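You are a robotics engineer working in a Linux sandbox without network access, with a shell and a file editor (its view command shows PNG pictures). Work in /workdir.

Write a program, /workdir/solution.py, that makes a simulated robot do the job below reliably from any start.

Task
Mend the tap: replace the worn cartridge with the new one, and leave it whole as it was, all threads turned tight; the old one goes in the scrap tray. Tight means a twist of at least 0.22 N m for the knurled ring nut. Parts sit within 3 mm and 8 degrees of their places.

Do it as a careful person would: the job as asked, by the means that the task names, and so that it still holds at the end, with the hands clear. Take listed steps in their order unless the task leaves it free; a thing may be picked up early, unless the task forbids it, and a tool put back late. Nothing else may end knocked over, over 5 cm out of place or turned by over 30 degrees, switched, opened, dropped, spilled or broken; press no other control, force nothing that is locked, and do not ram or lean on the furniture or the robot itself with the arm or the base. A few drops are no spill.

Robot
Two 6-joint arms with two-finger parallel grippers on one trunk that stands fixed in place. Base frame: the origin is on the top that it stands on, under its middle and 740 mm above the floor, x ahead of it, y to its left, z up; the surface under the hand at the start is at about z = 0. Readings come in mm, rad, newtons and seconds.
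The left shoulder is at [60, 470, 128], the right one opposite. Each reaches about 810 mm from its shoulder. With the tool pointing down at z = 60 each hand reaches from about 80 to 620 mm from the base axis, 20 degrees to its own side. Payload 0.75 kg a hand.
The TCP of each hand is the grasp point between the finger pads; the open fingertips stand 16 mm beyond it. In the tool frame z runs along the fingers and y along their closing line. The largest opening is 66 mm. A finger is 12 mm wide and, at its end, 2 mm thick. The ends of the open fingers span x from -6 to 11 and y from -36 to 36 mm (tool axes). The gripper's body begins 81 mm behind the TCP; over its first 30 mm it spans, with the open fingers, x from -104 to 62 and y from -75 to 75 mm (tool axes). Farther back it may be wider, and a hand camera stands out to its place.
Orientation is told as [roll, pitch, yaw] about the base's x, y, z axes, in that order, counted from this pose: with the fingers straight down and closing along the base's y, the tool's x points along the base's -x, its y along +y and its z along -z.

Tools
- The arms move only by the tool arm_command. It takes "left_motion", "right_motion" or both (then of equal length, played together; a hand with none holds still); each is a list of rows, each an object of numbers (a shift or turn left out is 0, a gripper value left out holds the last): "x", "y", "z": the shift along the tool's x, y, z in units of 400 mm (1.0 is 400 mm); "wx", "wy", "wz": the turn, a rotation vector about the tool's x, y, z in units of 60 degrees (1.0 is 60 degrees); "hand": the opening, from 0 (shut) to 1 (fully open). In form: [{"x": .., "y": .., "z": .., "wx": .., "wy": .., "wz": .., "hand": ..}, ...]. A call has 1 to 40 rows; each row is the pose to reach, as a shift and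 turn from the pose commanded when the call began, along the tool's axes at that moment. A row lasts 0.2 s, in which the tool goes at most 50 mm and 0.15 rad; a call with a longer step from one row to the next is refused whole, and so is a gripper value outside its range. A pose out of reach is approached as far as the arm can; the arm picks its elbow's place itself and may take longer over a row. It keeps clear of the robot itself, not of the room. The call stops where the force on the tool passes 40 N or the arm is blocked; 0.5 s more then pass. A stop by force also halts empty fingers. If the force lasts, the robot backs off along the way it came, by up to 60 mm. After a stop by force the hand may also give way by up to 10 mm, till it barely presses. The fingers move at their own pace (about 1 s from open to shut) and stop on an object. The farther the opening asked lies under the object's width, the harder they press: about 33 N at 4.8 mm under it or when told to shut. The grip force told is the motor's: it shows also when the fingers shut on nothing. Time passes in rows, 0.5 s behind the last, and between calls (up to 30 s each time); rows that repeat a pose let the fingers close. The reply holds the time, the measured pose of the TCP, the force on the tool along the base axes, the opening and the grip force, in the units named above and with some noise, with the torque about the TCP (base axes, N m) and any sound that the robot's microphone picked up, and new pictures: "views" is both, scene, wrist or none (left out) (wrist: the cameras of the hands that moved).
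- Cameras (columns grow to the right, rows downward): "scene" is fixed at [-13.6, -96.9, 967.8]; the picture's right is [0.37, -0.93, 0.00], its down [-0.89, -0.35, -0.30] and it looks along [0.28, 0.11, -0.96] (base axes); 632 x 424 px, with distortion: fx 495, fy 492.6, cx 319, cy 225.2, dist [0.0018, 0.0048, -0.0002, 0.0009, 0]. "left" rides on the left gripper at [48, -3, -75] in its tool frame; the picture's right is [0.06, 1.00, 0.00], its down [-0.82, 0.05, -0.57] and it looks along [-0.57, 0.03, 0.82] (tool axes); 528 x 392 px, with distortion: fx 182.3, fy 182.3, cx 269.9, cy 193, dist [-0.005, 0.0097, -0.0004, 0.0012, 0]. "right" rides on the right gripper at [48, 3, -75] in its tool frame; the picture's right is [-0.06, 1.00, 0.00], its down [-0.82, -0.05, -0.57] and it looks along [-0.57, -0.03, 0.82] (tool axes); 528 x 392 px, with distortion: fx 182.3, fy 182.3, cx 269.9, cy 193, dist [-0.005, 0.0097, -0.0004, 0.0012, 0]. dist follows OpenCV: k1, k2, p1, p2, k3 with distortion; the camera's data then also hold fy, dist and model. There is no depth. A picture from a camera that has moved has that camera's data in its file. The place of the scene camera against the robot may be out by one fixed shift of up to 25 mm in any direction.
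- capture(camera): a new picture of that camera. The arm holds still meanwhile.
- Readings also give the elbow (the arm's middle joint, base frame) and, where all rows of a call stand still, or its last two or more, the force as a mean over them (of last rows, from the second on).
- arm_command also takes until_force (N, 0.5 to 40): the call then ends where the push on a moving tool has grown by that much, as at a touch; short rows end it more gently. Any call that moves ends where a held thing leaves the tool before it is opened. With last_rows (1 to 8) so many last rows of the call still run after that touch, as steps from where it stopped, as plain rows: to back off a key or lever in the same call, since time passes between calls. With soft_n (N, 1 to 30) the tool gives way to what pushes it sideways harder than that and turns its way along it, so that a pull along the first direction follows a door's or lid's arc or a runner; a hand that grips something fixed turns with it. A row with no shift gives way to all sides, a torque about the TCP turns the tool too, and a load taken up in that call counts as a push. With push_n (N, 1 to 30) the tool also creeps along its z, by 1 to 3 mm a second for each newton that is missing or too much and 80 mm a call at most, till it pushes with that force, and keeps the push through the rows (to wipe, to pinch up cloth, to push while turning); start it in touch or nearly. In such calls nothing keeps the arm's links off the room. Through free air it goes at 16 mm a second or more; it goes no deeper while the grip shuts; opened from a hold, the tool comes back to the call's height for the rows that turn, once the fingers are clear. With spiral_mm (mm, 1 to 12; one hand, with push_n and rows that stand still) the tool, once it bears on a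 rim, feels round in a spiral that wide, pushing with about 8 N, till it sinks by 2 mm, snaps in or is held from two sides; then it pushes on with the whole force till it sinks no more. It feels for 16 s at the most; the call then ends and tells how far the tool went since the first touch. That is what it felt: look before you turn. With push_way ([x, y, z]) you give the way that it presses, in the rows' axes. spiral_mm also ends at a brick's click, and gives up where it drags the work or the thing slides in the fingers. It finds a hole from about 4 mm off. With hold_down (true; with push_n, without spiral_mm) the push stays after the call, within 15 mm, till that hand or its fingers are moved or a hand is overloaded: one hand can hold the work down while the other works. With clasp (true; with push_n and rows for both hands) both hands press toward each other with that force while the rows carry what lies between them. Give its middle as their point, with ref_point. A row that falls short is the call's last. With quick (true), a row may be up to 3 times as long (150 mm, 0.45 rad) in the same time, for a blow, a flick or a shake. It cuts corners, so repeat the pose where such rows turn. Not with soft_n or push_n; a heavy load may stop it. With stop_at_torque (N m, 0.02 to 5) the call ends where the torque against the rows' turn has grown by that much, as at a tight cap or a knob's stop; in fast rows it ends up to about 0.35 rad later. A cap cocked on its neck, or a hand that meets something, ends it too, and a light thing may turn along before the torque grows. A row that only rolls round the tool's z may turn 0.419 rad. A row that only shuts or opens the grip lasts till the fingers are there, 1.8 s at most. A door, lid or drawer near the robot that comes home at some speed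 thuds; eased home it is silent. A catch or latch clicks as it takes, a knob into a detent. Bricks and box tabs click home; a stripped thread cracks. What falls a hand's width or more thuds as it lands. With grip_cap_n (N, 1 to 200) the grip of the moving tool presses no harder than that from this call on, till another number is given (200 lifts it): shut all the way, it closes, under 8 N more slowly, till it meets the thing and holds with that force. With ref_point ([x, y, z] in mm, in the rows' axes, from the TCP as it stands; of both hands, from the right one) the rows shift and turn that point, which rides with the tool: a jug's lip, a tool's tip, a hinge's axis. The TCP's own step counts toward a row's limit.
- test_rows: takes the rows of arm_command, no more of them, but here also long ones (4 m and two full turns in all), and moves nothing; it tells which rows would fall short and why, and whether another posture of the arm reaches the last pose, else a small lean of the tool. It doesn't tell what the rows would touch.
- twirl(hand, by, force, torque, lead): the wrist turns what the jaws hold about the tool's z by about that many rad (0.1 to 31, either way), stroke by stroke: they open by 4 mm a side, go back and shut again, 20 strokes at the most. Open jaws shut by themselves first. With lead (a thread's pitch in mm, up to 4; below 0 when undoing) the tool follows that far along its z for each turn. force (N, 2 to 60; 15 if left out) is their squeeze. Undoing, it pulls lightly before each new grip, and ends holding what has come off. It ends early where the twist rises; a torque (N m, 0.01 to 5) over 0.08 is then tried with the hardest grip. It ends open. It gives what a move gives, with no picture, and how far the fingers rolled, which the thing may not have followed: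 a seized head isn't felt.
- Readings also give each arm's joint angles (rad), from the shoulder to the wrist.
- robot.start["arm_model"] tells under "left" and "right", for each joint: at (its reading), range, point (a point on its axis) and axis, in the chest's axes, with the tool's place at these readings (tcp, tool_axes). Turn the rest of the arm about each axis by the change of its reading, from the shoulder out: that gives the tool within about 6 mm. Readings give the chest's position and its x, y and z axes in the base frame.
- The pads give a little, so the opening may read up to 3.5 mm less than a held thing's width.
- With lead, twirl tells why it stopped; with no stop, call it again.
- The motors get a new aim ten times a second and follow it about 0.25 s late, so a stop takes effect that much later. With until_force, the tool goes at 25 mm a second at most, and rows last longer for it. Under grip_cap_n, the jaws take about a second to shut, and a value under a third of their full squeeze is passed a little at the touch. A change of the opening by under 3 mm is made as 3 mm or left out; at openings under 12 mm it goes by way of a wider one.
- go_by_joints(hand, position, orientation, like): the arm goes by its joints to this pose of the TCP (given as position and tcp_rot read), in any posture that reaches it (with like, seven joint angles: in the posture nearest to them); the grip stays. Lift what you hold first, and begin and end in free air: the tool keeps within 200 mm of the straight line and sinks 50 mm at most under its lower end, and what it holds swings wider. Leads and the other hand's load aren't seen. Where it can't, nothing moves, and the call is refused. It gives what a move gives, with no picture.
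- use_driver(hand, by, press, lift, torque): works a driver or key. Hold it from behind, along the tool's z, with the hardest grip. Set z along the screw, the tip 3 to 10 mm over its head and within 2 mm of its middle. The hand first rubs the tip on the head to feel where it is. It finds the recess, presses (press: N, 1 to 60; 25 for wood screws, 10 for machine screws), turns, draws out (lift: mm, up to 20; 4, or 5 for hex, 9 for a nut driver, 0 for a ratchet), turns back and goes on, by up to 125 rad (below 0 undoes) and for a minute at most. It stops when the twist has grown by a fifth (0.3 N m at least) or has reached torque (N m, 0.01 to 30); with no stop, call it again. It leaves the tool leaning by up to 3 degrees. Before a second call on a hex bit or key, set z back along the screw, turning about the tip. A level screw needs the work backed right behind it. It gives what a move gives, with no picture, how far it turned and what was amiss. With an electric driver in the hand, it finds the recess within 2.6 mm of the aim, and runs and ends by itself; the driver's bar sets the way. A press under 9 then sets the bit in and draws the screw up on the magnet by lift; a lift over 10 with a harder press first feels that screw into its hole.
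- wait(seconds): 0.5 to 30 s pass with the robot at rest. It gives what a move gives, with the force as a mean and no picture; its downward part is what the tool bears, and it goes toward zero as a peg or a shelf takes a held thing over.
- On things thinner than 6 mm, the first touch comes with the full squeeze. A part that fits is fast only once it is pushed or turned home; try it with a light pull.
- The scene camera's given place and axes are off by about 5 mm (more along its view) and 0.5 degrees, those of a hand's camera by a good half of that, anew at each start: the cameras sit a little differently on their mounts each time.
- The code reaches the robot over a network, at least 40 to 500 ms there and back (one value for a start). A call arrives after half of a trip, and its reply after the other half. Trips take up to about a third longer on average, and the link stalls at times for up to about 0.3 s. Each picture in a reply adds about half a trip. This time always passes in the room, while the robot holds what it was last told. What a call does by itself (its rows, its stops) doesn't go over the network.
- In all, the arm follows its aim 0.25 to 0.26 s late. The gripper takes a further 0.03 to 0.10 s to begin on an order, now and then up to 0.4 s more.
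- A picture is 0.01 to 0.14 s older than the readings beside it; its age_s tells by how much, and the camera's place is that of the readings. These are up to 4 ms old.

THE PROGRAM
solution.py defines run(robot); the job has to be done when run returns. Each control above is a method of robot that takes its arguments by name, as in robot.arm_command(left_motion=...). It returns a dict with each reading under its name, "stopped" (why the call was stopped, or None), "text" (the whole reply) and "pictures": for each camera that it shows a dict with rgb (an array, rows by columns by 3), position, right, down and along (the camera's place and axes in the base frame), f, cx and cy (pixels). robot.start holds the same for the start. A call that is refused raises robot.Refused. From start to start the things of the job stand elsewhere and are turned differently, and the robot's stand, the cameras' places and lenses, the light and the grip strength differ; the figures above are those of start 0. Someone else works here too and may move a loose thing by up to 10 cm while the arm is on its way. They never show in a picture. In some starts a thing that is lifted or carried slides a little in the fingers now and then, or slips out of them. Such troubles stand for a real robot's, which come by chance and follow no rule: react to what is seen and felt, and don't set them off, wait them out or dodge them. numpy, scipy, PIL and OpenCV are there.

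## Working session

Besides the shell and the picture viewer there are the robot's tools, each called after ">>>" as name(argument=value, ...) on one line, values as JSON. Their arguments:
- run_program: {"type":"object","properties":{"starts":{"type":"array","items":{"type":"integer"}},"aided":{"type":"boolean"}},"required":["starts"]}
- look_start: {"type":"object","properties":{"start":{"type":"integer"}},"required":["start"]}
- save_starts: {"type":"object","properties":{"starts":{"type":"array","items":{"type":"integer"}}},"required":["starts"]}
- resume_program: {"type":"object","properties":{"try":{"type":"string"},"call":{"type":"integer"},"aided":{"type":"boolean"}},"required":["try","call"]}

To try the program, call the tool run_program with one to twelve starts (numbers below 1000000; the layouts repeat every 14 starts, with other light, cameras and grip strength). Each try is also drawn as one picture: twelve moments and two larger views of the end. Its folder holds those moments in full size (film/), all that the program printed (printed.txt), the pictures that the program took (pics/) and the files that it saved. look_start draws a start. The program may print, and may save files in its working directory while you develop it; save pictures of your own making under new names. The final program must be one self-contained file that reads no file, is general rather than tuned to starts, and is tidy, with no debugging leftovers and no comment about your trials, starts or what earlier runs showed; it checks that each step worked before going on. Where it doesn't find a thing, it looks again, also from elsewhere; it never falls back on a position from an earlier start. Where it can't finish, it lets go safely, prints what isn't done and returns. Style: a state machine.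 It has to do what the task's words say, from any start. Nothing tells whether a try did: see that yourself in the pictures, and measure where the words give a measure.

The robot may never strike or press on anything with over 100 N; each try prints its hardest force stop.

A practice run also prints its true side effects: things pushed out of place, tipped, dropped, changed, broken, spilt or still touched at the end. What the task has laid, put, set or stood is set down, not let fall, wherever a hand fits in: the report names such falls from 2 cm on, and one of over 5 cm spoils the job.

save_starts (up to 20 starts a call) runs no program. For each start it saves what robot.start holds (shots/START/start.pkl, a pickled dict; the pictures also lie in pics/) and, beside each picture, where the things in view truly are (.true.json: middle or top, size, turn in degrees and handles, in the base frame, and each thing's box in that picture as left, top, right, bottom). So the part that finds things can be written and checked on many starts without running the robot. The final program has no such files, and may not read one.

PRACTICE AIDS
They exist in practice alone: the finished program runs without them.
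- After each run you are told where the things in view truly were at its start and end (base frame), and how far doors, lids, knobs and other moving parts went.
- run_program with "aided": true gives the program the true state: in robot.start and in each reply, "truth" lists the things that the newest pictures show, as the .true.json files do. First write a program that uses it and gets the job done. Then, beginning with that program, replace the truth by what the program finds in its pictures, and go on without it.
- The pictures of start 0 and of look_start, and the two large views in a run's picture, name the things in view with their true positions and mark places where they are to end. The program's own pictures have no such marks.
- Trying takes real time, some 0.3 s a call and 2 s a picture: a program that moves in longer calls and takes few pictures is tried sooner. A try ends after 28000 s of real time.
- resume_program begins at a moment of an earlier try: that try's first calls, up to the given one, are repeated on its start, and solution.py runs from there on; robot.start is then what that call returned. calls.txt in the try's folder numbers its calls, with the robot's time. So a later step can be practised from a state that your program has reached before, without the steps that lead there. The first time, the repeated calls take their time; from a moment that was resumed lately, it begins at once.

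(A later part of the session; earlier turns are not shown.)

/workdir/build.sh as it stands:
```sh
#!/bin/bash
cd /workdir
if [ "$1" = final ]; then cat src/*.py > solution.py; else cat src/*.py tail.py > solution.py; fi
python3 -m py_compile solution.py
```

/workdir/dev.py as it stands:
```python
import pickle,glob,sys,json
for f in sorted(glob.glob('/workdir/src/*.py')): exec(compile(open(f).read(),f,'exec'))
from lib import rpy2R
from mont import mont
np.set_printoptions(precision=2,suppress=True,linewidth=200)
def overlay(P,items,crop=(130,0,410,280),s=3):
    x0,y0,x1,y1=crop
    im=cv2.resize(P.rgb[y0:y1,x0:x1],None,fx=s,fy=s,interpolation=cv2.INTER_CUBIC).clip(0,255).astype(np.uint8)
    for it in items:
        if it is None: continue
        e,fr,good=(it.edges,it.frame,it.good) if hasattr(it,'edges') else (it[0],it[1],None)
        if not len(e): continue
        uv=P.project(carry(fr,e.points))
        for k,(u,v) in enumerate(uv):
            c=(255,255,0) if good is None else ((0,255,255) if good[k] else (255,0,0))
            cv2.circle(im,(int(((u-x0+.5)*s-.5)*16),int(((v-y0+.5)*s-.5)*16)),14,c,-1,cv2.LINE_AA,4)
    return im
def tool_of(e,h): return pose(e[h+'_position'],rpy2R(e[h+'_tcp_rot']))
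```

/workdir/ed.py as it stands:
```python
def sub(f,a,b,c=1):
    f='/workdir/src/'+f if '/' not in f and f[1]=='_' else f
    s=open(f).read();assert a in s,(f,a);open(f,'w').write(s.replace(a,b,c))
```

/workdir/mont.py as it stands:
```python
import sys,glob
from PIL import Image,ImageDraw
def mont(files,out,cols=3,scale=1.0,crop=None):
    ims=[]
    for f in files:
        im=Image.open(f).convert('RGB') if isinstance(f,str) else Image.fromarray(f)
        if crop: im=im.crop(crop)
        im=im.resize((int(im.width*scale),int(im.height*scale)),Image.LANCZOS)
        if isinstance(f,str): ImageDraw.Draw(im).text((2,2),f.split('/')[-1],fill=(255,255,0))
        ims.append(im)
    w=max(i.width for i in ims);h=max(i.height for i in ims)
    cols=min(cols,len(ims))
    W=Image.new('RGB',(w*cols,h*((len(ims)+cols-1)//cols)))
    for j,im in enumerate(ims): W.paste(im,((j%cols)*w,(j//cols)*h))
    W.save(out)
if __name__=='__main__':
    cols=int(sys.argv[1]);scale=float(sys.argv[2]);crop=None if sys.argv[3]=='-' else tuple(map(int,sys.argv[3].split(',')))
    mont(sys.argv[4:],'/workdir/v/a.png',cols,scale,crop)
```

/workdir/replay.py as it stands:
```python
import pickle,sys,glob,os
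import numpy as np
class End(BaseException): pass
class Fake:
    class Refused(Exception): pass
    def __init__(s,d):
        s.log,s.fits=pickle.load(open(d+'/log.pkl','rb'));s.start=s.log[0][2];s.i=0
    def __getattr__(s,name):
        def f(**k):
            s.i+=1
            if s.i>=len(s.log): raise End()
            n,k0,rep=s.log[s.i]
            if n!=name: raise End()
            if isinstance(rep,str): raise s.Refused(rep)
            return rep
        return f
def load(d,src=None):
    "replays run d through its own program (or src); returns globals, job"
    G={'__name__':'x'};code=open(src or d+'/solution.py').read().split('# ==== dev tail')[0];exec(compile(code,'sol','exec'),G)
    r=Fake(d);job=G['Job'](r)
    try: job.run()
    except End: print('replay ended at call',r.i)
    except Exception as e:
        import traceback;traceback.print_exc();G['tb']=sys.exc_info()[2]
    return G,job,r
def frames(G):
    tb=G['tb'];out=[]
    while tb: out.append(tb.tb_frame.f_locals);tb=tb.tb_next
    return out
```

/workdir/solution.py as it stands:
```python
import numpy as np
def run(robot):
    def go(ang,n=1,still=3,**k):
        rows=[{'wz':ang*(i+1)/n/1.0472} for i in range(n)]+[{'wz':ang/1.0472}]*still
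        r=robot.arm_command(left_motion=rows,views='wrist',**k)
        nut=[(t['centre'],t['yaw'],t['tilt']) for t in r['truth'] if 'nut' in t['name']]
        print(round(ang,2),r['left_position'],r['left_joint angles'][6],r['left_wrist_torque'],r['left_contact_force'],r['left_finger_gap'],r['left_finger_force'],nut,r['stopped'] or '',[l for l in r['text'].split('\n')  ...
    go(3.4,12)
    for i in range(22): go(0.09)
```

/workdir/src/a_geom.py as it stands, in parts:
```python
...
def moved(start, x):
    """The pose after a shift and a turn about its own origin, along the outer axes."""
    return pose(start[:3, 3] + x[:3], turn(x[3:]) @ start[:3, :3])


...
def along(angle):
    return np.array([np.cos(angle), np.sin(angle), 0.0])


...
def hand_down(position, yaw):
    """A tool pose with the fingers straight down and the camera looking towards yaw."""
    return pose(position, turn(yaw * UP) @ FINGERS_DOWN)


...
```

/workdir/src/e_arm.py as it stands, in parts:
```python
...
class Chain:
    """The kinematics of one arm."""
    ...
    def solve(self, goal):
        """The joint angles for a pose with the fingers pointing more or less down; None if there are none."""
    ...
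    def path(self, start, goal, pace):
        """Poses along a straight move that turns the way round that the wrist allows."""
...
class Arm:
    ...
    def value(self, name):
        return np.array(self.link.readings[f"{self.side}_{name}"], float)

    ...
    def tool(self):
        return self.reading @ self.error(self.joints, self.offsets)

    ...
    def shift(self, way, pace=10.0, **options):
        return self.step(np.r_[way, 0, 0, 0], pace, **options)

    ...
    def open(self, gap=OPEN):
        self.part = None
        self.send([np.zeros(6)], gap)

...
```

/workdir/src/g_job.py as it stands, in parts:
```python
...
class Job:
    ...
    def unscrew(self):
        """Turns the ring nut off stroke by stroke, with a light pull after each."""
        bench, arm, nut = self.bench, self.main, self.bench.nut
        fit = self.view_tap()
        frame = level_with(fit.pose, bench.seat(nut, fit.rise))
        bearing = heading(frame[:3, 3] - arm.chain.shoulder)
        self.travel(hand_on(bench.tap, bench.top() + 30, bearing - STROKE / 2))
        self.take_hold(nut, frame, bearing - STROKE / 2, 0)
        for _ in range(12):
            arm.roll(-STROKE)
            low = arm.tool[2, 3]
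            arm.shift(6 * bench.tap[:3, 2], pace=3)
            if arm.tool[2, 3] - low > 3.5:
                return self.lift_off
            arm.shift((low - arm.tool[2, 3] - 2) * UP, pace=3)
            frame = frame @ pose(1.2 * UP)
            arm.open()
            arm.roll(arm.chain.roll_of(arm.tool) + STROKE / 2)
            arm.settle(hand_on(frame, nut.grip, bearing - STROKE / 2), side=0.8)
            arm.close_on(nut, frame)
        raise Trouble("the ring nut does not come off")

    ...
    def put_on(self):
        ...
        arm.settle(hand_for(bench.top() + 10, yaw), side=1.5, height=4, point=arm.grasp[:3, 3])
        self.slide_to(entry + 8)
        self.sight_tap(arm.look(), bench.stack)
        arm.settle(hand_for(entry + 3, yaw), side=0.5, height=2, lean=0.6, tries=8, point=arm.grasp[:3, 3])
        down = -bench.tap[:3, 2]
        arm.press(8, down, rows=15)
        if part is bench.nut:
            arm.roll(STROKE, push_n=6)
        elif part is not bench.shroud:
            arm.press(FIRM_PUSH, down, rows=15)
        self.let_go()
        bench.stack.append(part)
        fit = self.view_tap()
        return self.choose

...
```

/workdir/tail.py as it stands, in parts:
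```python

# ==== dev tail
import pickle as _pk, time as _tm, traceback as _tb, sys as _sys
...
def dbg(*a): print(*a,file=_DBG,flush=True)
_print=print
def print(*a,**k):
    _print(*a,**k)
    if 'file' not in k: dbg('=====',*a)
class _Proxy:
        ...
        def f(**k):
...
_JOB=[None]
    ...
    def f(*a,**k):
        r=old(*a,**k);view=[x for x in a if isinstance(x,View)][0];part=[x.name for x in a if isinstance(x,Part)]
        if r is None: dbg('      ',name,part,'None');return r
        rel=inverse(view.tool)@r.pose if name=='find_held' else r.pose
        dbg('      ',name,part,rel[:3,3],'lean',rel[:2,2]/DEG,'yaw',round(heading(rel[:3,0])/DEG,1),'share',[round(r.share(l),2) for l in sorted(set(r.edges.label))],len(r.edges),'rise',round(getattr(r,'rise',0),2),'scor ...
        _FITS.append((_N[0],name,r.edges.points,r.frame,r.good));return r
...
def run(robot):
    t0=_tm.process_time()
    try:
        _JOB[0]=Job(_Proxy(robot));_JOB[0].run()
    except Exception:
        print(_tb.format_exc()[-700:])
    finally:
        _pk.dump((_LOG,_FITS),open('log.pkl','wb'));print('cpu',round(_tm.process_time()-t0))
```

>>> resume_program(try="016_start0", call=232, aided=true)

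```text
start 0: the program ran to its end; ended at 420 s after 23 calls; force stops 1, the hardest at 51 N; side effects: mixer nut is still touched; picture: runs/017_start0/film.png
truly, at the start (base frame, mm): new cartridge middle [325.0, 1.0, 31.0], turned 120.0 degrees; chrome shroud middle [215.0, 50.0, 99.0], turned -90.0 degrees; tap lever middle [215.0, 18.0, 137.0], turned -90.0 degrees; scrap tray top [212.0, -259.0, 4.0], turned -172.0 degrees; scrap tray middle [212.0, -259.0, 15.0], turned -172.0 degrees; mixer tap leaflet middle [569.0, -110.0, 133.0], turned -110.0 degrees
truly, at the end (base frame, mm): new cartridge middle [215.0, 49.0, 109.0], turned 30.0 degrees; knurled ring nut middle [215.0, 50.0, 100.0], turned -180.0 degrees; chrome shroud middle [112.0, 171.0, 21.0], turned -102.0 degrees; tap lever middle [368.0, 78.0, 13.0], turned -88.0 degrees; worn cartridge middle [209.0, -264.0, 35.0], turned -110.0 degrees; scrap tray top [212.0, -259.0, 4.0], turned -172.0 degrees; scrap tray middle [212.0, -259.0, 15.0], turned -172.0 degrees; mixer tap leaflet middle [569.0, -110.0, 133.0], turned -110.0 degrees
.3, 4.8, 4.4] 48.0 32.0 [([215.0, 50.0, 100.0], -160.0, 0)]  []
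0.09 [215.4, 53.4, 106.7] -1.077 [-0.48, -0.22, 0.11] [-6.1, 15.5, 0.1] 48.0 31.8 [([215.0, 50.0, 100.0], -165.0, 0)]  []
0.09 [215.5, 53.4, 106.7] -1.162 [0.24, 0.07, 0.16] [-1.7, 3.0, 6.1] 48.0 32.1 [([215.0, 50.0, 100.0], -170.0, 0)]  []
0.09 [215.5, 53.4, 106.7] -1.227 [0.27, 0.02, 0.41] [-2.7, 4.7, 5.0] 48.0 31.8 [([215.0, 50.0, 100.0], -174.0, 0)]  []
0.09 [215.6, 53.2, 106.7] -1.29 [0.36, 0.03, 0.61] [-0.8, 0.1, 6.2] 48.0 32.1 [([215.0, 50.0, 100.0], -178.0, 0)]  []
0.09 [216.8, 53.7, 106.9] -1.388 [0.24, 0.01, 0.59] [0.0, -1.8, 6.5] 48.4 32.9 [([215.0, 50.0, 100.0], -179.0, 0)]  []
0.09 [219.7, 54.4, 106.7] -1.517 [0.24, 0.09, 0.17] [1.6, -1.2, 4.0] 47.4 29.5 [([215.0, 50.0, 100.0], -179.0, 0)]  []
0.09 [221.3, 54.8, 106.4] -1.588 [0.13, -0.15, 0.37] [0.4, 3.7, 0.6] 46.8 27.6 [([215.0, 50.0, 100.0], -179.0, 0)]  []
0.09 [223.2, 55.1, 106.4] -1.667 [0.14, 0.12, 0.47] [0.5, 3.9, -0.4] 46.8 27.4 [([215.0, 50.0, 100.0], -180.0, 0)]  []
0.09 [226.0, 54.8, 106.4] -1.789 [-0.17, -0.1, 0.19] [1.0, 6.0, 0.8] 45.0 29.4 [([215.0, 50.0, 100.0], -180.0, 0)]  []
0.09 [228.6, 53.5, 106.7] -1.899 [0.23, 0.05, 0.05] [4.3, -2.3, 0.7] 42.8 28.7 [([215.0, 50.0, 100.0], -180.0, 0)]  []
0.09 [229.8, 52.8, 106.5] -1.962 [-0.29, -0.1, 0.23] [6.5, -3.5, -1.4] 42.2 26.4 [([215.0, 50.0, 100.0], -180.0, 0)]  []
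0.09 [231.2, 52.2, 106.4] -2.028 [0.17, -0.01, 0.49] [6.1, -3.5, -0.2] 41.2 29.8 [([215.0, 50.0, 100.0], -180.0, 0)]  []
0.09 [233.8, 49.8, 106.5] -2.147 [0.38, 0.04, 0.24] [9.8, -12.1, 0.4] 39.1 29.4 [([215.0, 50.0, 100.0], -180.0, 0)]  []
0.09 [234.8, 47.8, 106.4] -2.217 [0.5, 0.07, 0.35] [12.8, -20.3, 0.6] 36.9 29.9 [([215.0, 50.0, 100.0], -180.0, 0)]  []
0.09 [236.1, 45.8, 106.6] -2.29 [0.11, -0.13, 0.59] [10.2, -17.0, -5.5] 35.3 31.2 [([215.0, 50.0, 100.0], -180.0, 0)]  []
0.09 [237.1, 44.1, 106.9] -2.361 [0.57, -0.11, 0.71] [14.4, -24.3, -4.0] 34.1 27.2 [([215.0, 50.0, 100.0], -180.0, 0)]  []
0.09 [238.2, 40.4, 108.1] -2.47 [0.37, -0.08, 0.54] [16.1, -32.9, -1.8] 28.8 32.3 [([215.0, 50.0, 100.0], -180.0, 0)]  []
0.09 [242.0, 37.7, 110.4] -2.498 [0.02, 0.14, 0.05] [1.5, -6.8, 1.6] 14.9 0.1 [([215.0, 50.0, 100.0], -180.0, 0)] stopped in row 2 (left hand): the force on the tool passed its limit at 51 N (the readings are from after the stop); the commanded pose is now the measured one []
0.09 [243.3, 35.7, 111.2] -2.58 [0.16, -0.08, 0.09] [4.9, -9.5, 0.0] 0.0 25.8 [([215.0, 50.0, 100.0], -180.0, 0)]  []
```

View /workdir/v/a.png

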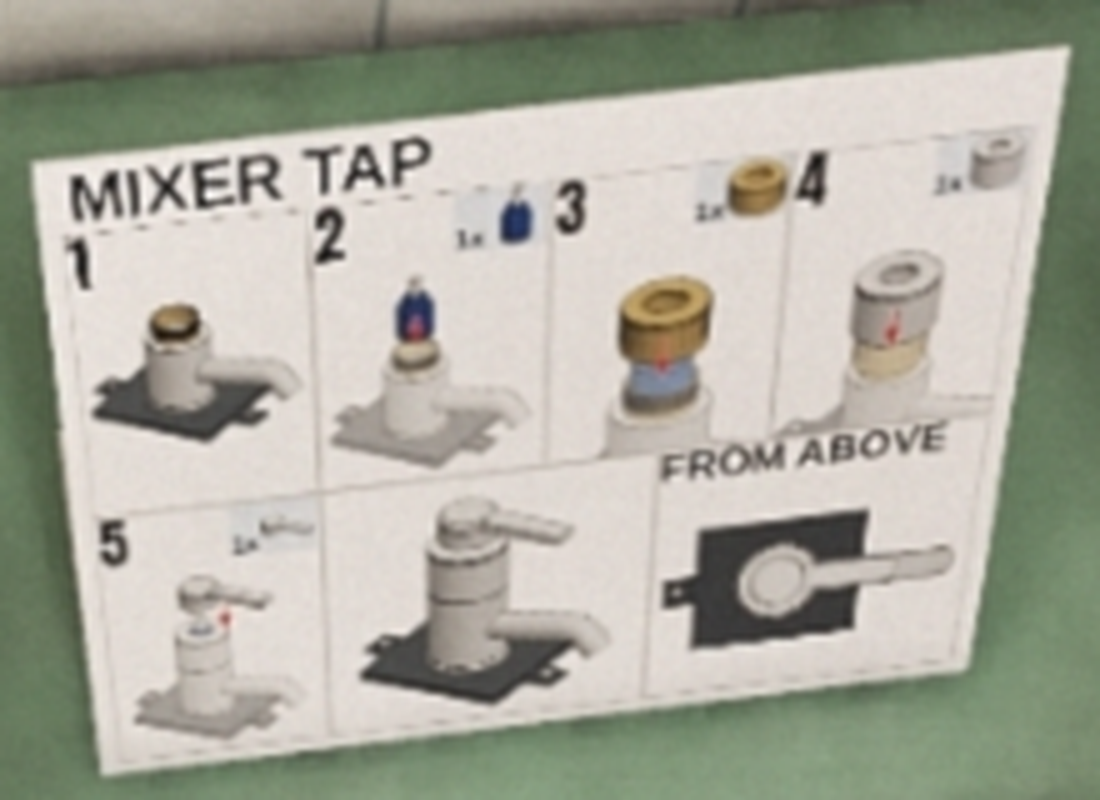

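```bash
cd /workdir; python3 - <<'E'
from ed import sub
sub('g_job.py',"        elif part is not bench.shroud:\n","        else:\n")
sub('g_job.py','''            arm.shift(6 * bench.tap[:3, 2], pace=3)
            if arm.tool[2, 3] - low > 3.5:
''','''            for _ in range(3):
                arm.shift(6 * bench.tap[:3, 2], pace=3)
                if arm.tool[2, 3] - low > 5 or arm.value("contact_force")[2] < -12:
                    break
            if arm.tool[2, 3] - low > 5:
''')
sub('tail.py',"    _print(*a,**k)\n","    if 'Traceback' in str(a[0]) or 'Error' in str(a[0]) or 'Trouble' in str(a[0]) or 'cpu' in str(a[0]) or str(a[0])[:1].isalpha() and len(str(a[0]))<300: _print(*a,**k)\n")
sub('tail.py',"print(_tb.format_exc()[-700:])","print('Error',_JOB[0] and _JOB[0].part and _JOB[0].part.name,[f.name for f in _tb.extract_tb(_sys.exc_info()[2])][2:],_tb.format_exc().split('\\n')[-2]);dbg(_tb.format_exc())")
E
./build.sh
```

```text
(no output)
```

>>> run_program(starts=[1,2,3,4,5,6], aided=true)

```text
start 1: the program ran to its end; ended at 219 s after 110 calls; force stops 0; side effects: mixer worn is still touched; picture: runs/018_start1/film.png
truly, at the start (base frame, mm): new cartridge middle [130.0, -47.0, 31.0], turned 175.0 degrees; chrome shroud middle [165.0, 100.0, 99.0], turned -90.0 degrees; tap lever middle [165.0, 68.0, 137.0], turned -90.0 degrees; scrap tray top [122.0, -197.0, 4.0], turned -130.0 degrees; mixer tap leaflet middle [412.0, -135.0, 133.0], turned -75.0 degrees; scrap tray middle [122.0, -197.0, 15.0], turned -130.0 degrees
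truly, at the end (base frame, mm): new cartridge middle [130.0, -47.0, 31.0], turned 175.0 degrees; knurled ring nut middle [161.0, 248.0, 14.0], turned 25.0 degrees; chrome shroud middle [251.0, 231.0, 21.0], turned -112.0 degrees; tap lever middle [38.0, 172.0, 13.0], turned -95.0 degrees; worn cartridge middle [170.0, 71.0, 127.0], turned -105.0 degrees; scrap tray top [122.0, -197.0, 4.0], turned -130.0 degrees; scrap tray middle [122.0, -197.0, 15.0], turned -130.0 degrees; mixer tap leaflet middle [412.0, -135.0, 133.0], turned -75.0 degrees
Error worn cartridge ['park', 'travel', 'go', 'follow', 'send'] <run_path>.Slipped: the worn cartridge slipped out of the fingers
cpu 20

start 2: the program ran to its end; ended at 108 s after 51 calls; force stops 0; side effects: none; picture: runs/018_start2/film.png
truly, at the start (base frame, mm): new cartridge middle [144.0, -79.0, 31.0], turned -3.0 degrees; chrome shroud middle [115.0, 50.0, 99.0], turned -90.0 degrees; tap lever middle [115.0, 18.0, 137.0], turned -90.0 degrees; scrap tray top [99.0, -200.0, 4.0], turned 100.0 degrees; mixer tap leaflet middle [359.0, -207.0, 133.0], turned -106.0 degrees; scrap tray middle [99.0, -200.0, 15.0], turned 100.0 degrees
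truly, at the end (base frame, mm): new cartridge middle [144.0, -79.0, 31.0], turned -3.0 degrees; knurled ring nut middle [115.0, 50.0, 100.0], turned -90.0 degrees; chrome shroud middle [161.0, 206.0, 21.0], turned -91.0 degrees; tap lever middle [251.0, 102.0, 13.0], turned -91.0 degrees; worn cartridge middle [115.0, 50.0, 109.0], turned -90.0 degrees; scrap tray top [99.0, -200.0, 4.0], turned 100.0 degrees; mixer tap leaflet middle [359.0, -207.0, 133.0], turned -106.0 degrees; scrap tray middle [99.0, -200.0, 15.0], turned 100.0 degrees
Error ring nut ['unscrew', 'travel', 'route'] <run_path>.Trouble: there is no free way for the hand
cpu 20

start 3: the program ran to its end; ended at 278 s after 158 calls; force stops 0; side effects: mixer cartridge is still touched; picture: runs/018_start3/film.png
truly, at the start (base frame, mm): new cartridge middle [107.0, 11.0, 31.0], turned -174.0 degrees; chrome shroud middle [215.0, 50.0, 99.0], turned -90.0 degrees; tap lever middle [215.0, 18.0, 137.0], turned -90.0 degrees; scrap tray top [264.0, -124.0, 4.0], turned 57.0 degrees; scrap tray middle [264.0, -124.0, 15.0], turned 57.0 degrees; mixer tap leaflet middle [584.0, -137.0, 133.0], turned -100.0 degrees
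truly, at the end (base frame, mm): new cartridge middle [108.0, 11.0, 31.0], turned -177.0 degrees; knurled ring nut middle [363.0, 0.0, 14.0], turned 57.0 degrees; chrome shroud middle [121.0, 178.0, 21.0], turned -109.0 degrees; tap lever middle [336.0, 132.0, 13.0], turned -80.0 degrees; worn cartridge middle [263.0, -122.0, 35.0], turned -153.0 degrees; scrap tray top [264.0, -124.0, 4.0], turned 57.0 degrees; scrap tray middle [264.0, -124.0, 15.0], turned 57.0 degrees
Error new cartridge ['fetch', 'go', 'follow', 'send'] <run_path>.Slipped: the new cartridge slipped out of the fingers
cpu 23

start 4: the program ran to its end; ended at 2527 s after 1696 calls; force stops 0; side effects: mixer worn is still touched; picture: runs/018_start4/film.png
truly, at the start (base frame, mm): new cartridge middle [277.0, -227.0, 31.0], turned -170.0 degrees; chrome shroud middle [215.0, -50.0, 99.0], turned -90.0 degrees; tap lever middle [215.0, -82.0, 137.0], turned -90.0 degrees; scrap tray top [225.0, -400.0, 4.0], turned -90.0 degrees; scrap tray middle [225.0, -400.0, 15.0], turned -90.0 degrees
truly, at the end (base frame, mm): new cartridge middle [277.0, -227.0, 31.0], turned -170.0 degrees; knurled ring nut middle [367.0, -34.0, 14.0], turned 98.0 degrees; chrome shroud middle [83.0, -139.0, 21.0], turned -71.0 degrees; tap lever middle [351.0, -170.0, 13.0], turned -93.0 degrees; worn cartridge middle [142.0, 70.0, 31.0], turned -144.0 degrees; scrap tray top [225.0, -400.0, 4.0], turned -90.0 degrees
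Error worn cartridge ['fetch', 'take_hold', 'close_on'] <run_path>.Trouble: the fingers did not close on the worn cartridge
cpu 73

start 5: the program ran to its end; ended at 70 s after 27 calls; force stops 0; side effects: mixer lever is still touched; picture: runs/018_start5/film.png
truly, at the start (base frame, mm): new cartridge middle [305.0, 24.0, 31.0], turned 59.0 degrees; chrome shroud middle [215.0, -50.0, 99.0], turned -90.0 degrees; tap lever middle [215.0, -82.0, 137.0], turned -90.0 degrees; scrap tray top [225.0, -400.0, 4.0], turned -90.0 degrees; scrap tray middle [225.0, -400.0, 15.0], turned -90.0 degrees; mixer tap leaflet middle [471.0, -168.0, 133.0], turned -89.0 degrees
truly, at the end (base frame, mm): new cartridge middle [305.0, 24.0, 31.0], turned 59.0 degrees; chrome shroud middle [215.0, -50.0, 99.0], turned -90.0 degrees; tap lever middle [80.0, -152.0, 29.0], turned -102.0 degrees; worn cartridge middle [215.0, -50.0, 109.0], turned -90.0 degrees; scrap tray top [225.0, -400.0, 4.0], turned -90.0 degrees; scrap tray middle [225.0, -400.0, 15.0], turned -90.0 degrees; mixer tap leaflet middle [471.0, -168.0, 133.0], turned -89.0 degrees
Error lever ['park', 'set_down', 'go', 'follow', 'send'] <run_path>.Slipped: the lever slipped out of the fingers
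cpu 18

start 6: the program ran to its end; ended at 64 s after 27 calls; force stops 0; side effects: none; picture: runs/018_start6/film.png
truly, at the start (base frame, mm): new cartridge middle [175.0, -190.0, 31.0], turned -55.0 degrees; chrome shroud middle [215.0, -50.0, 99.0], turned -90.0 degrees; tap lever middle [215.0, -82.0, 137.0], turned -90.0 degrees; scrap tray top [225.0, -400.0, 4.0], turned -90.0 degrees; scrap tray middle [225.0, -400.0, 15.0], turned -90.0 degrees; mixer tap leaflet middle [484.0, -307.0, 133.0], turned -87.0 degrees
truly, at the end (base frame, mm): new cartridge middle [175.0, -190.0, 31.0], turned -55.0 degrees; knurled ring nut middle [215.0, -50.0, 100.0], turned -90.0 degrees; chrome shroud middle [215.0, -50.0, 99.0], turned -90.0 degrees; tap lever middle [136.0, 83.0, 13.0], turned 106.0 degrees; worn cartridge middle [215.0, -50.0, 109.0], turned -90.0 degrees; scrap tray middle [225.0, -400.0, 15.0], turned -90.0 degrees; mixer tap leaflet middle [484.0, -307.0, 133.0], turned -87.0 degrees
Error lever ['park', 'travel', 'go', 'follow', 'send'] <run_path>.Slipped: the lever slipped out of the fingers
cpu 18
```

```bash
cd /workdir; for s in 1 3 5 6; do echo "#### $s"; grep -v "^  \|^$\|Traceback" runs/018_start$s/debug.txt | tail -n 9 | cut -c1-330; done; echo; grep "=====" runs/018_start4/debug.txt | sed -n '20,36p'
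```

```text
#### 1
<run_path>.Slipped: the worn cartridge slipped out of the fingers
#### 3
<run_path>.Slipped: the new cartridge slipped out of the fingers
#### 5
<run_path>.Slipped: the lever slipped out of the fingers
#### 6
<run_path>.Slipped: the lever slipped out of the fingers
```

```bash
cd /workdir; for s in 1 3 5 6; do echo "#### $s"; awk '/Error/{exit} {print}' runs/018_start$s/debug.txt | tail -n 8 | cut -c1-330; done; echo; grep "=====" runs/018_start4/debug.txt | sed -n '20,32p'; python3 - <<'E'
import pickle
for s in (1,3,5,6):
    L,F=pickle.load(open(f'/workdir/runs/018_start{s}/log.pkl','rb'))
    print(s,[l for l in L[-1][2]['text'].split('\n') if not l.startswith(('left','right','chest'))])
E
```

```text
#### 1
    ~~~~~~~~~~~^^^^^^
  File "solution.py", line 778, in follow
    self.send(shifts)
    ~~~~~~~~~^^^^^^^^
  File "solution.py", line 768, in send
    raise Slipped(f"the {self.part.name} slipped out of the fingers")
<run_path>.Slipped: the worn cartridge slipped out of the fingers

#### 3
    ~~~~~~~~~~~^^^^^^
  File "solution.py", line 778, in follow
    self.send(shifts)
    ~~~~~~~~~^^^^^^^^
  File "solution.py", line 768, in send
    raise Slipped(f"the {self.part.name} slipped out of the fingers")
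<run_path>.Slipped: the new cartridge slipped out of the fingers

#### 5
    ~~~~~~~~~~~^^^^^^
  File "solution.py", line 778, in follow
    self.send(shifts)
    ~~~~~~~~~^^^^^^^^
  File "solution.py", line 768, in send
    raise Slipped(f"the {self.part.name} slipped out of the fingers")
<run_path>.Slipped: the lever slipped out of the fingers

#### 6
    ~~~~~~~~~~~^^^^^^
  File "solution.py", line 778, in follow
    self.send(shifts)
    ~~~~~~~~~^^^^^^^^
  File "solution.py", line 768, in send
    raise Slipped(f"the {self.part.name} slipped out of the fingers")
<run_path>.Slipped: the lever slipped out of the fingers


1 ['t: 218.9', 'stopped in row 7 (left hand): the held thing left the tool; the commanded pose is now the measured one']
3 ['t: 277.7', 'stopped in row 4 (left hand): the held thing left the tool; the commanded pose is now the measured one']
5 ['t: 69.7', 'stopped in row 4 (right hand): the held thing left the tool; the commanded pose is now the measured one']
6 ['t: 63.9', 'heard: thud', 'stopped in row 14 (right hand): the held thing left the tool; the commanded pose is now the measured one']
```

```bash
cd /workdir; cat > tl.sh <<'E'
#!/bin/bash
# last N call lines of a run
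grep -v "^  File\|^    [a-z_~^]\|^$\|Traceback\|^   *[~^]" runs/$1/debug.txt | tail -n ${2:-10} | cut -c1-${3:-260}
E
chmod +x tl.sh; for s in 1 3 5 6; do echo "#### $s"; ./tl.sh 018_start$s 10; done; echo; grep "=====" runs/018_start4/debug.txt | sed -n '20,32p'
```

```text
#### 1
<run_path>.Slipped: the worn cartridge slipped out of the fingers
#### 3
<run_path>.Slipped: the new cartridge slipped out of the fingers
#### 5
<run_path>.Slipped: the lever slipped out of the fingers
#### 6
<run_path>.Slipped: the lever slipped out of the fingers
```

```bash
cd /workdir; ls -la runs/018_start1 runs/018_start4 | cut -c20-; head -c 600 runs/018_start1/debug.txt; echo; grep -n "_DBG\|_print" tail.py | cut -c1-250
```

```text
 agent     4096 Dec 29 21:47 .
 agent     4096 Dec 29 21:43 ..
 agent     2476 Jan  1  1970 calls.txt
 agent      954 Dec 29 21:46 debug.txt
 agent     4096 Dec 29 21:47 film
 agent  1407131 Jan  1  1970 film.png
 agent 11425838 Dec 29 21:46 log.pkl
 agent     4096 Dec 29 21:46 pics
 agent      137 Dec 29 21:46 printed.txt
 agent    67871 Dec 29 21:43 solution.py



 agent      4096 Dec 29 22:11 .
 agent      4096 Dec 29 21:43 ..
 agent     42299 Jan  1  1970 calls.txt
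 agent       775 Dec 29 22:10 debug.txt
 agent      4096 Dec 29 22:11 film
 agent   1235548 Jan  1  1970 film.png
 agent 166062007 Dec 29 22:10 log.pkl
 agent     20480 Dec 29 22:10 pics
 agent       131 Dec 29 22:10 printed.txt
 agent     67871 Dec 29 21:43 solution.py
Traceback (most recent call last):
  File "solution.py", line 1415, in run
    _JOB[0]=Job(_Proxy(robot));_JOB[0].run()
                               ~~~~~~~~~~~^^
  File "solution.py", line 1017, in run
    state = state()
  File "solution.py", line 1252, in park
    self.travel(pose(60 * UP) @ frame @ inverse(arm.grasp))
    ~~~~~~~~~~~^^^^^^^^^^^^^^^^^^^^^^^^^^^^^^^^^^^^^^^^^^^^
  File "solution.py", line 1022, in travel
    self.arm.go(*self.bench.route(self.arm, goal, but), pace=30 if self.arm.part else 45)
    ~~~~~~~~~~~^^^^^^^^^^^^^^^^^^^^^^^^^^^^^^^^^^^^^^^^^^^^^^^^^^^^^^^^^^^^^^^^^^
5:np.set_printoptions(precision=1, suppress=True, linewidth=220)
6:_LOG=[];_N=[0];_TRUTH={};_DBG=open('debug.txt','w')
7:def dbg(*a): print(*a,file=_DBG,flush=True)
8:_print=print
10:    if 'Traceback' in str(a[0]) or 'Error' in str(a[0]) or 'Trouble' in str(a[0]) or 'cpu' in str(a[0]) or str(a[0])[:1].isalpha() and len(str(a[0]))<300: _print(*a,**k)
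```

```bash
cd /workdir; sed -i 's/^def dbg(\*a): print(\*a,file=_DBG,flush=True)/def dbg(*a): _print(*a,file=_DBG,flush=True)/' tail.py
cat > redo.py <<'E'
"regenerates debug.txt of a run by replaying it"
import sys,os,tempfile,shutil
from replay import *
d=os.path.abspath(sys.argv[1]);r=Fake(d);r.log=r.log[:int(sys.argv[2])] if len(sys.argv)>2 else r.log
code=open(d+'/solution.py').read().split('# ==== dev tail')[0]+open('/workdir/tail.py').read().replace("_pk.dump((_LOG,_FITS),open('log.pkl','wb'));","")
os.chdir(d);G={'__name__':'x'};exec(compile(code,'sol','exec'),G)
try: G['run'](r)
except End: pass
E
(for s in 1 3 5; do python3 redo.py runs/018_start$s >/dev/null; done) & (for s in 6 2; do python3 redo.py runs/018_start$s > /dev/null; done; python3 redo.py runs/018_start4 200 >/dev/null); wait; for s in 1 3 5 6; do echo "#### $s"; ./tl.sh 018_start$s 11 | grep -v "^=====.*\(Error\|cpu\)\|^x\."; done; echo; grep "=====" runs/018_start4/debug.txt | sed -n '18,30p'
```

```text
#### 1
106 211.4 close_on<take_hold<take_off l 1 [0. 0. 0.] 0  | [164.1 101.1 114.5] -89 tcp@tap [  1.5   0.7 113.9] [-0.3 -0.2] F [-0.5  2.8  3.1] Tz 0.01 gap 33.7  
=====  211.4 s  lift_off worn cartridge
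107 213.3 step<slide_to<lift_off l 6 [ -4.   -1.1 -21.4] 0  | [163.8 101.8 116.6] -89 part@tap [-1.2  0.3 80.4] [0.6 0.1] F [  2.3  -3.6 -22.8] Tz 0.1 gap 33.7  
108 214.7 step<slide_to<lift_off l 3 [ -1.3  -1.6 -10. ] 0  | [163.6 101.8 122.6] -89 part@tap [-1.5 -0.1 86.3] [1.  0.3] F [  2.1  -3.8 -23.2] Tz 0.04 gap 33.7  
109 216.2 step<slide_to<lift_off l 3 [ -0.9  -0.2 -11.3] 0  | [161.4  99.2 146.3] -89 part@tap [  2.8  -1.8 110.1] [-1.6 -0.1] F [ 0.6 -0.9 -5.5] Tz -0.02 gap 33.7  
=====  216.2 s  deliver worn cartridge
=====  216.2 s  park worn cartridge
110 218.9 go<travel<park l 18 [-121.    21.4   -2.4] 93  | [165.2  67.  163.2] -113  F [-0.1  1.5  0.6] Tz 0.0 gap 8.4 stopped in row 7 (left hand): the held thing left the tool; the commanded pose is now the measured one stopped in row 7 (left hand): the held
#### 3
152 269.7 go<travel<fetch l 6 [ 3.2 -0.4 57.7] 0  | [99.5  6.4 89.7] 14  F [ 0.3 -2.2  2.9] Tz 0.01 gap 65.5  
153 270.5 look<fetch l 1 [0. 0. 0.] 0  | [99.4  6.2 89.1] 14  F [ 0.4 -2.6  2.5] Tz -0.01 gap 65.5  
       find_standing ['new cartridge'] [99.4  9.   0.3] lean [-0.4 -0. ] yaw -0.0 share [0.83] 140 rise 0 score 0.62
154 272.1 go<take_hold<fetch l 4 [ 0.3  4.8 43. ] 0  | [99.5  9.6 47.1] 14  F [ 0.2 -1.5  3.2] Tz 0.04 gap 65.5  
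155 273.1 step<settle<take_hold<fetch l 2 [-2.2 -0.3  9.8] 0  | [102.1   9.7  35.9] 14  F [ 0.6 -2.5  1.8] Tz 0.02 gap 65.5  
156 274.1 step<settle<take_hold<fetch l 2 [ 1.2 -4.8 -9.9] 0  | [100.8   8.3  36.8] 14  F [-0.8  4.2 -2.1] Tz -0.01 gap 65.5  
157 275.6 close_on<take_hold<fetch l 1 [0. 0. 0.] 0  | [101.2   7.5  38.6] 13  F [-1.   2.   0.1] Tz 0.01 gap 33.3  
158 277.7 go<fetch l 4 [ -1.5  -0.9 -24.7] 0  | [102.4   8.6  56.5] 13  F [-0.6  2.4 -1.6] Tz -0.02 gap 21.5 stopped in row 4 (left hand): the held thing left the tool; the commanded pose is now the measured one stopped in row 4 (left hand): the held thing lef
#### 5
23 60.7 step<slide_to<lift_off r 3 [  0.3  -1.9 -10.7] 0  | [223.5 -55.7 158.8] -86 part@tap [  0.4   0.4 138.5] [-0.3  0.2] F [ 0.3 -0.5 -7.3] Tz 0.04 gap 41.0  
24 62.0 step<slide_to<lift_off r 3 [  0.   -1.2 -10.3] 0  | [221.8 -55.1 172.7] -86 part@tap [ -0.7  -1.2 152.3] [ 0.8 -0.1] F [ 0.6  2.3 -5.7] Tz -0.05 gap 41.0  
=====   62.0 s  deliver lever
=====   62.0 s  park lever
25 66.6 go<travel<park r 18 [ -86.9 -130.4  103.1] -18  | [  88.1 -137.8   91.2] -66  F [0.6 0.9 2. ] Tz 0.04 gap 41.0  
26 67.6 look<park r 1 [0. 0. 0.] 0  | [  88.1 -137.8   89.9] -66  F [0.  0.6 2.3] Tz -0.02 gap 41.0  
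       find_held ['lever'] [ 2.2 -0.5 21.9] lean [-0.1  0.5] yaw -176.4 share [0.78] 136 rise 0 score 0.0
27 69.7 go<set_down<park r 4 [-6.   0.4 46. ] 1  | [  88.3 -131.4   61.7] -67  F [-2.4 -0.2  2.9] Tz -0.04 gap 0.0 stopped in row 4 (right hand): the held thing left the tool; the commanded pose is now the measured one stopped in row 4 (right hand): the held t
#### 6
23 56.4 close_on<take_hold<take_off r 1 [0. 0. 0.] 0  | [222.6 -53.6 144.3] -86 tcp@tap [  0.6   0.1 143.6] [-0.3  0.2] F [ 1.3  4.4 -2. ] Tz 0.08 gap 41.1  
=====   56.4 s  lift_off lever
24 57.5 step<slide_to<lift_off r 3 [ -0.3  -1.2 -10.7] 0  | [223.3 -53.8 155.6] -86 part@tap [  0.2   0.8 135.3] [ 0.  -0.1] F [ 0.5  0.1 -4.5] Tz 0.0 gap 41.1  heard: pop
25 58.8 step<slide_to<lift_off r 3 [  1.   -2.7 -11.2] 0  | [223.5 -53.4 164.3] -86 part@tap [ -0.1   1.  144. ] [-0.2  0. ] F [ 0.2  1.8 -4.8] Tz 0.03 gap 41.1  
26 59.8 step<slide_to<lift_off r 2 [ 0.3 -1.5 -7.8] 0  | [223.7 -53.4 172.1] -86 part@tap [ -0.1   1.2 151.8] [-0.2  0. ] F [ 1.5  1.3 -5.1] Tz 0.04 gap 41.1  
=====   59.8 s  deliver lever
=====   59.8 s  park lever
27 63.9 go<travel<park r 18 [ -82.3 -136.3  100.6] -19  | [  84.2 -139.5  184.5] -67  F [ 0.6 -2.6 -1.9] Tz -0.02 gap 0.0 stopped in row 14 (right hand): the held thing left the tool; the commanded pose is now the measured one heard: thud stopped in row 14 (ri

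=====  209.5 s  take_off worn cartridge
=====  222.3 s  lift_off worn cartridge
=====  226.6 s  deliver worn cartridge
=====  226.6 s  park worn cartridge
=====  250.8 s  choose worn cartridge
=====  250.8 s  fetch worn cartridge
=====  267.7 s  deliver worn cartridge
=====  267.7 s  park worn cartridge
=====  280.6 s  choose worn cartridge
=====  280.6 s  fetch worn cartridge
=====  296.2 s  deliver worn cartridge
=====  296.2 s  park worn cartridge
=====  307.8 s  choose worn cartridge
```

```bash
cd /workdir; ls runs/018_start6/film; python3 - <<'E'
from mont import mont
import glob
fs=[]
for s in (1,3,5,6):
    f=sorted(glob.glob(f'runs/018_start{s}/film/*'));print(f[-3:])
    from PIL import Image
    import numpy as np
    im=Image.open(f'runs/018_start{s}/film.png').convert('RGB');fs.append(np.array(im.crop((0,600,1280,1000))))
mont(fs,'v/a.png',1,1.0)
E
```

```text
00_0s.png
01_7s.png
02_7s.png
03_14s.png
04_20s.png
05_26s.png
06_26s.png
07_32s.png
08_49s.png
09_55s.png
10_60s.png
11_64s.png
['runs/018_start1/film/09_164s.png', 'runs/018_start1/film/10_189s.png', 'runs/018_start1/film/11_219s.png']
['runs/018_start3/film/09_203s.png', 'runs/018_start3/film/10_243s.png', 'runs/018_start3/film/11_278s.png']
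['runs/018_start5/film/09_57s.png', 'runs/018_start5/film/10_67s.png', 'runs/018_start5/film/11_70s.png']
['runs/018_start6/film/09_55s.png', 'runs/018_start6/film/10_60s.png', 'runs/018_start6/film/11_64s.png']
```

View /workdir/v/a.png

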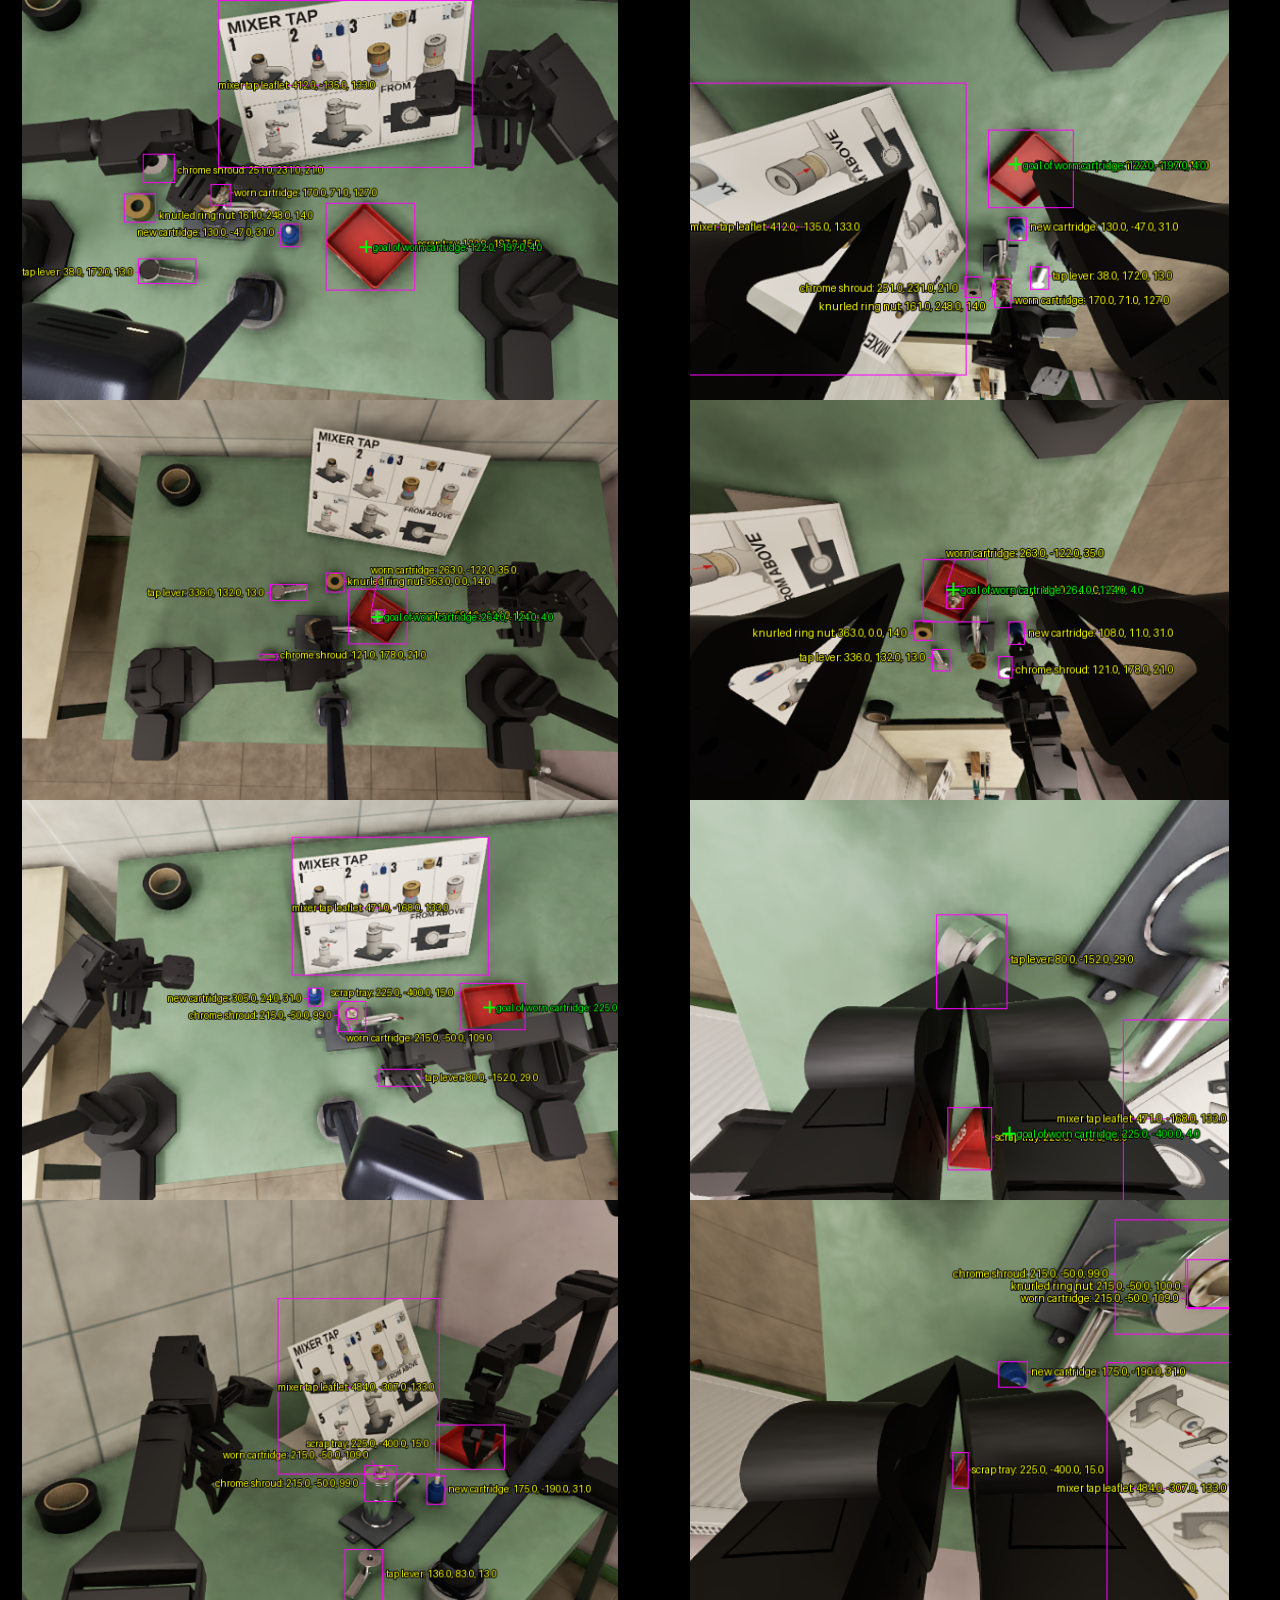

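```bash
cd /workdir; rm -f runs/018_start4/log.pkl; python3 - <<'E'
import pickle
L,F=pickle.load(open('runs/018_start6/log.pkl','rb'))
rows=L[27][1]['right_motion']
open('solution.py','w').write('''
import numpy as np
from scipy.spatial.transform import Rotation as Ro
ROWS=%r
def T(r):
    M=np.eye(4);M[:3,3]=[400*r[k] for k in 'xyz'];M[:3,:3]=Ro.from_rotvec([r[k]*1.0472 for k in ('wx','wy','wz')]).as_matrix();return M
def run(robot):
    P=np.eye(4)
    for r in ROWS:
        D=np.linalg.inv(P)@T(r);P=T(r)
        row=dict(zip(('x','y','z','wx','wy','wz'),map(float,np.r_[D[:3,3]/400,Ro.from_matrix(D[:3,:3]).as_rotvec()/1.0472])))
        a=robot.arm_command(right_motion=[row],views='both')
        lv=[(t['centre'],t['yaw'],t['tilt']) for t in a['truth'] if 'lever' in t['name']]
        print(a['t'],a['right_position'],a['right_finger_gap'],a['right_finger_force'],lv,(a['stopped'] or '')[:20],[l for l in a['text'].split('\\n') if 'heard' in l])
        if a['stopped']:
            for i in range(3):
                a=robot.capture(camera='scene');print([(t['centre'],t['yaw'],t['tilt']) for t in a['truth'] if 'lever' in t['name']])
            break
'''%rows)
E
```

```text
(no output)
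```

>>> resume_program(try="018_start6", call=26, aided=true)

```text
start 6: the program ran to its end; ended at 71 s after 14 calls; force stops 0; side effects: none; picture: runs/019_start6/film.png
truly, at the start (base frame, mm): new cartridge middle [175.0, -190.0, 31.0], turned -55.0 degrees; chrome shroud middle [215.0, -50.0, 99.0], turned -90.0 degrees; tap lever middle [215.0, -82.0, 137.0], turned -90.0 degrees; scrap tray top [225.0, -400.0, 4.0], turned -90.0 degrees; scrap tray middle [225.0, -400.0, 15.0], turned -90.0 degrees; mixer tap leaflet middle [484.0, -307.0, 133.0], turned -87.0 degrees
truly, at the end (base frame, mm): new cartridge middle [175.0, -190.0, 31.0], turned -55.0 degrees; knurled ring nut middle [215.0, -50.0, 100.0], turned -90.0 degrees; chrome shroud middle [215.0, -50.0, 99.0], turned -90.0 degrees; tap lever middle [144.0, 21.0, 13.0], turned 80.0 degrees; worn cartridge middle [215.0, -50.0, 109.0], turned -90.0 degrees; scrap tray middle [225.0, -400.0, 15.0], turned -90.0 degrees; mixer tap leaflet middle [484.0, -307.0, 133.0], turned -87.0 degrees
60.5 [216.1, -56.9, 184.1] 41.1 32.8 [([215.0, -82.0, 172.0], -90.0, 0)]  []
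61.4 [216.0, -57.2, 191.6] 41.1 32.8 [([215.0, -82.0, 179.0], -90.0, 0)]  []
62.4 [208.0, -61.3, 195.6] 41.1 32.7 [([208.0, -86.0, 183.0], -90.0, 0)]  []
63.2 [190.6, -72.8, 196.2] 41.1 32.9 [([191.0, -97.0, 183.0], -88.0, 0)]  []
64.1 [171.7, -82.2, 196.2] 41.1 33.0 [([174.0, -106.0, 184.0], -85.0, 1)]  []
65.1 [162.7, -89.0, 196.6] 41.1 33.1 [([165.0, -113.0, 184.0], -84.0, 1)]  []
66.0 [154.7, -95.1, 196.5] 41.1 32.9 [([158.0, -119.0, 184.0], -83.0, 1)]  []
66.9 [135.8, -106.4, 196.6] 41.1 33.2 [([140.0, -130.0, 184.0], -81.0, 1)]  []
67.8 [127.8, -112.1, 195.3] 41.1 32.7 [([133.0, -135.0, 183.0], -80.0, 1)]  []
68.7 [119.1, -117.2, 195.5] 41.1 32.9 [([125.0, -140.0, 183.0], -78.0, 1)]  []
70.5 [102.8, -129.0, 196.7] 0.0 24.2 [([144.0, 21.0, 13.0], 80.0, 180)] stopped in row 1 (ri []
[([144.0, 21.0, 13.0], 80.0, 180)]
[([144.0, 21.0, 13.0], 80.0, 180)]
[([144.0, 21.0, 13.0], 80.0, 180)]
```

```bash
cd /workdir; cat > t8.py <<'E'
from dev import *
st=pickle.load(open('shots/4/start.pkl','rb'));c=Chain(st,'right');print(c.limits.T,c.shoulder,c.span,c.hand_length)
def ok(T):
    q=c.solve(T)
    if q is None: return 'none'
    m=np.minimum(q-c.limits[:,0],c.limits[:,1]-q)[:5];return f'{m.min():.2f}@{m.argmin()} w{q[4]:.1f}'
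for d in (120,150,179,220): print(d,[ok(hand_down(c.shoulder*[1,1,0]+d*along(0.4)+z*UP,0.4)) for z in (20,45,100,160,230,300)])
for d in (250,350,450,550,620):
    print(d,[ok(moved(hand_down(c.shoulder*[1,1,0]+d*along(1.2)+25*UP,1.2),np.r_[0,0,0,50*DEG*along(1.2+a*DEG)])) for a in (-90,-45,0,45,90)])
E
python3 t8.py
```

```text
[[-3.05 -1.82  0.03 -3.05 -1.83 -3.05]
 [ 3.05  1.22  3.11  3.05  2.2   3.05]] [  60.  -469.9  127.8] 605.8728402037405 199.8148142656094
120 ['0.27@2 w0.9', '0.33@2 w1.0', '0.48@2 w1.3', '0.66@2 w1.5', '0.46@4 w1.7', '0.25@4 w1.9']
150 ['0.36@2 w0.8', '0.41@2 w1.0', '0.54@2 w1.2', '0.72@2 w1.5', '0.51@4 w1.7', '0.30@4 w1.9']
179 ['0.45@2 w0.8', '0.49@2 w0.9', '0.61@2 w1.2', '0.78@2 w1.4', '0.56@4 w1.6', '0.34@4 w1.9']
220 ['0.58@2 w0.8', '0.62@2 w0.9', '0.73@2 w1.1', '0.85@4 w1.4', '0.61@4 w1.6', '0.38@4 w1.8']
250 ['0.10@2 w-0.5', '0.37@2 w0.9', '0.78@2 w1.2', '0.66@4 w1.5', '0.54@4 w1.7']
350 ['0.44@2 w-0.4', '0.68@2 w0.8', '0.79@1 w1.3', '0.48@4 w1.7', '0.30@4 w1.9']
450 ['0.80@2 w-0.3', '0.84@1 w0.8', '0.56@1 w1.4', '0.21@4 w2.0', '-0.20@4 w2.4']
550 ['0.75@1 w-0.1', '0.61@1 w0.8', '0.23@1 w1.6', 'none', 'none']
620 ['0.58@1 w0.1', '0.42@1 w0.8', 'none', 'none', 'none']
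```

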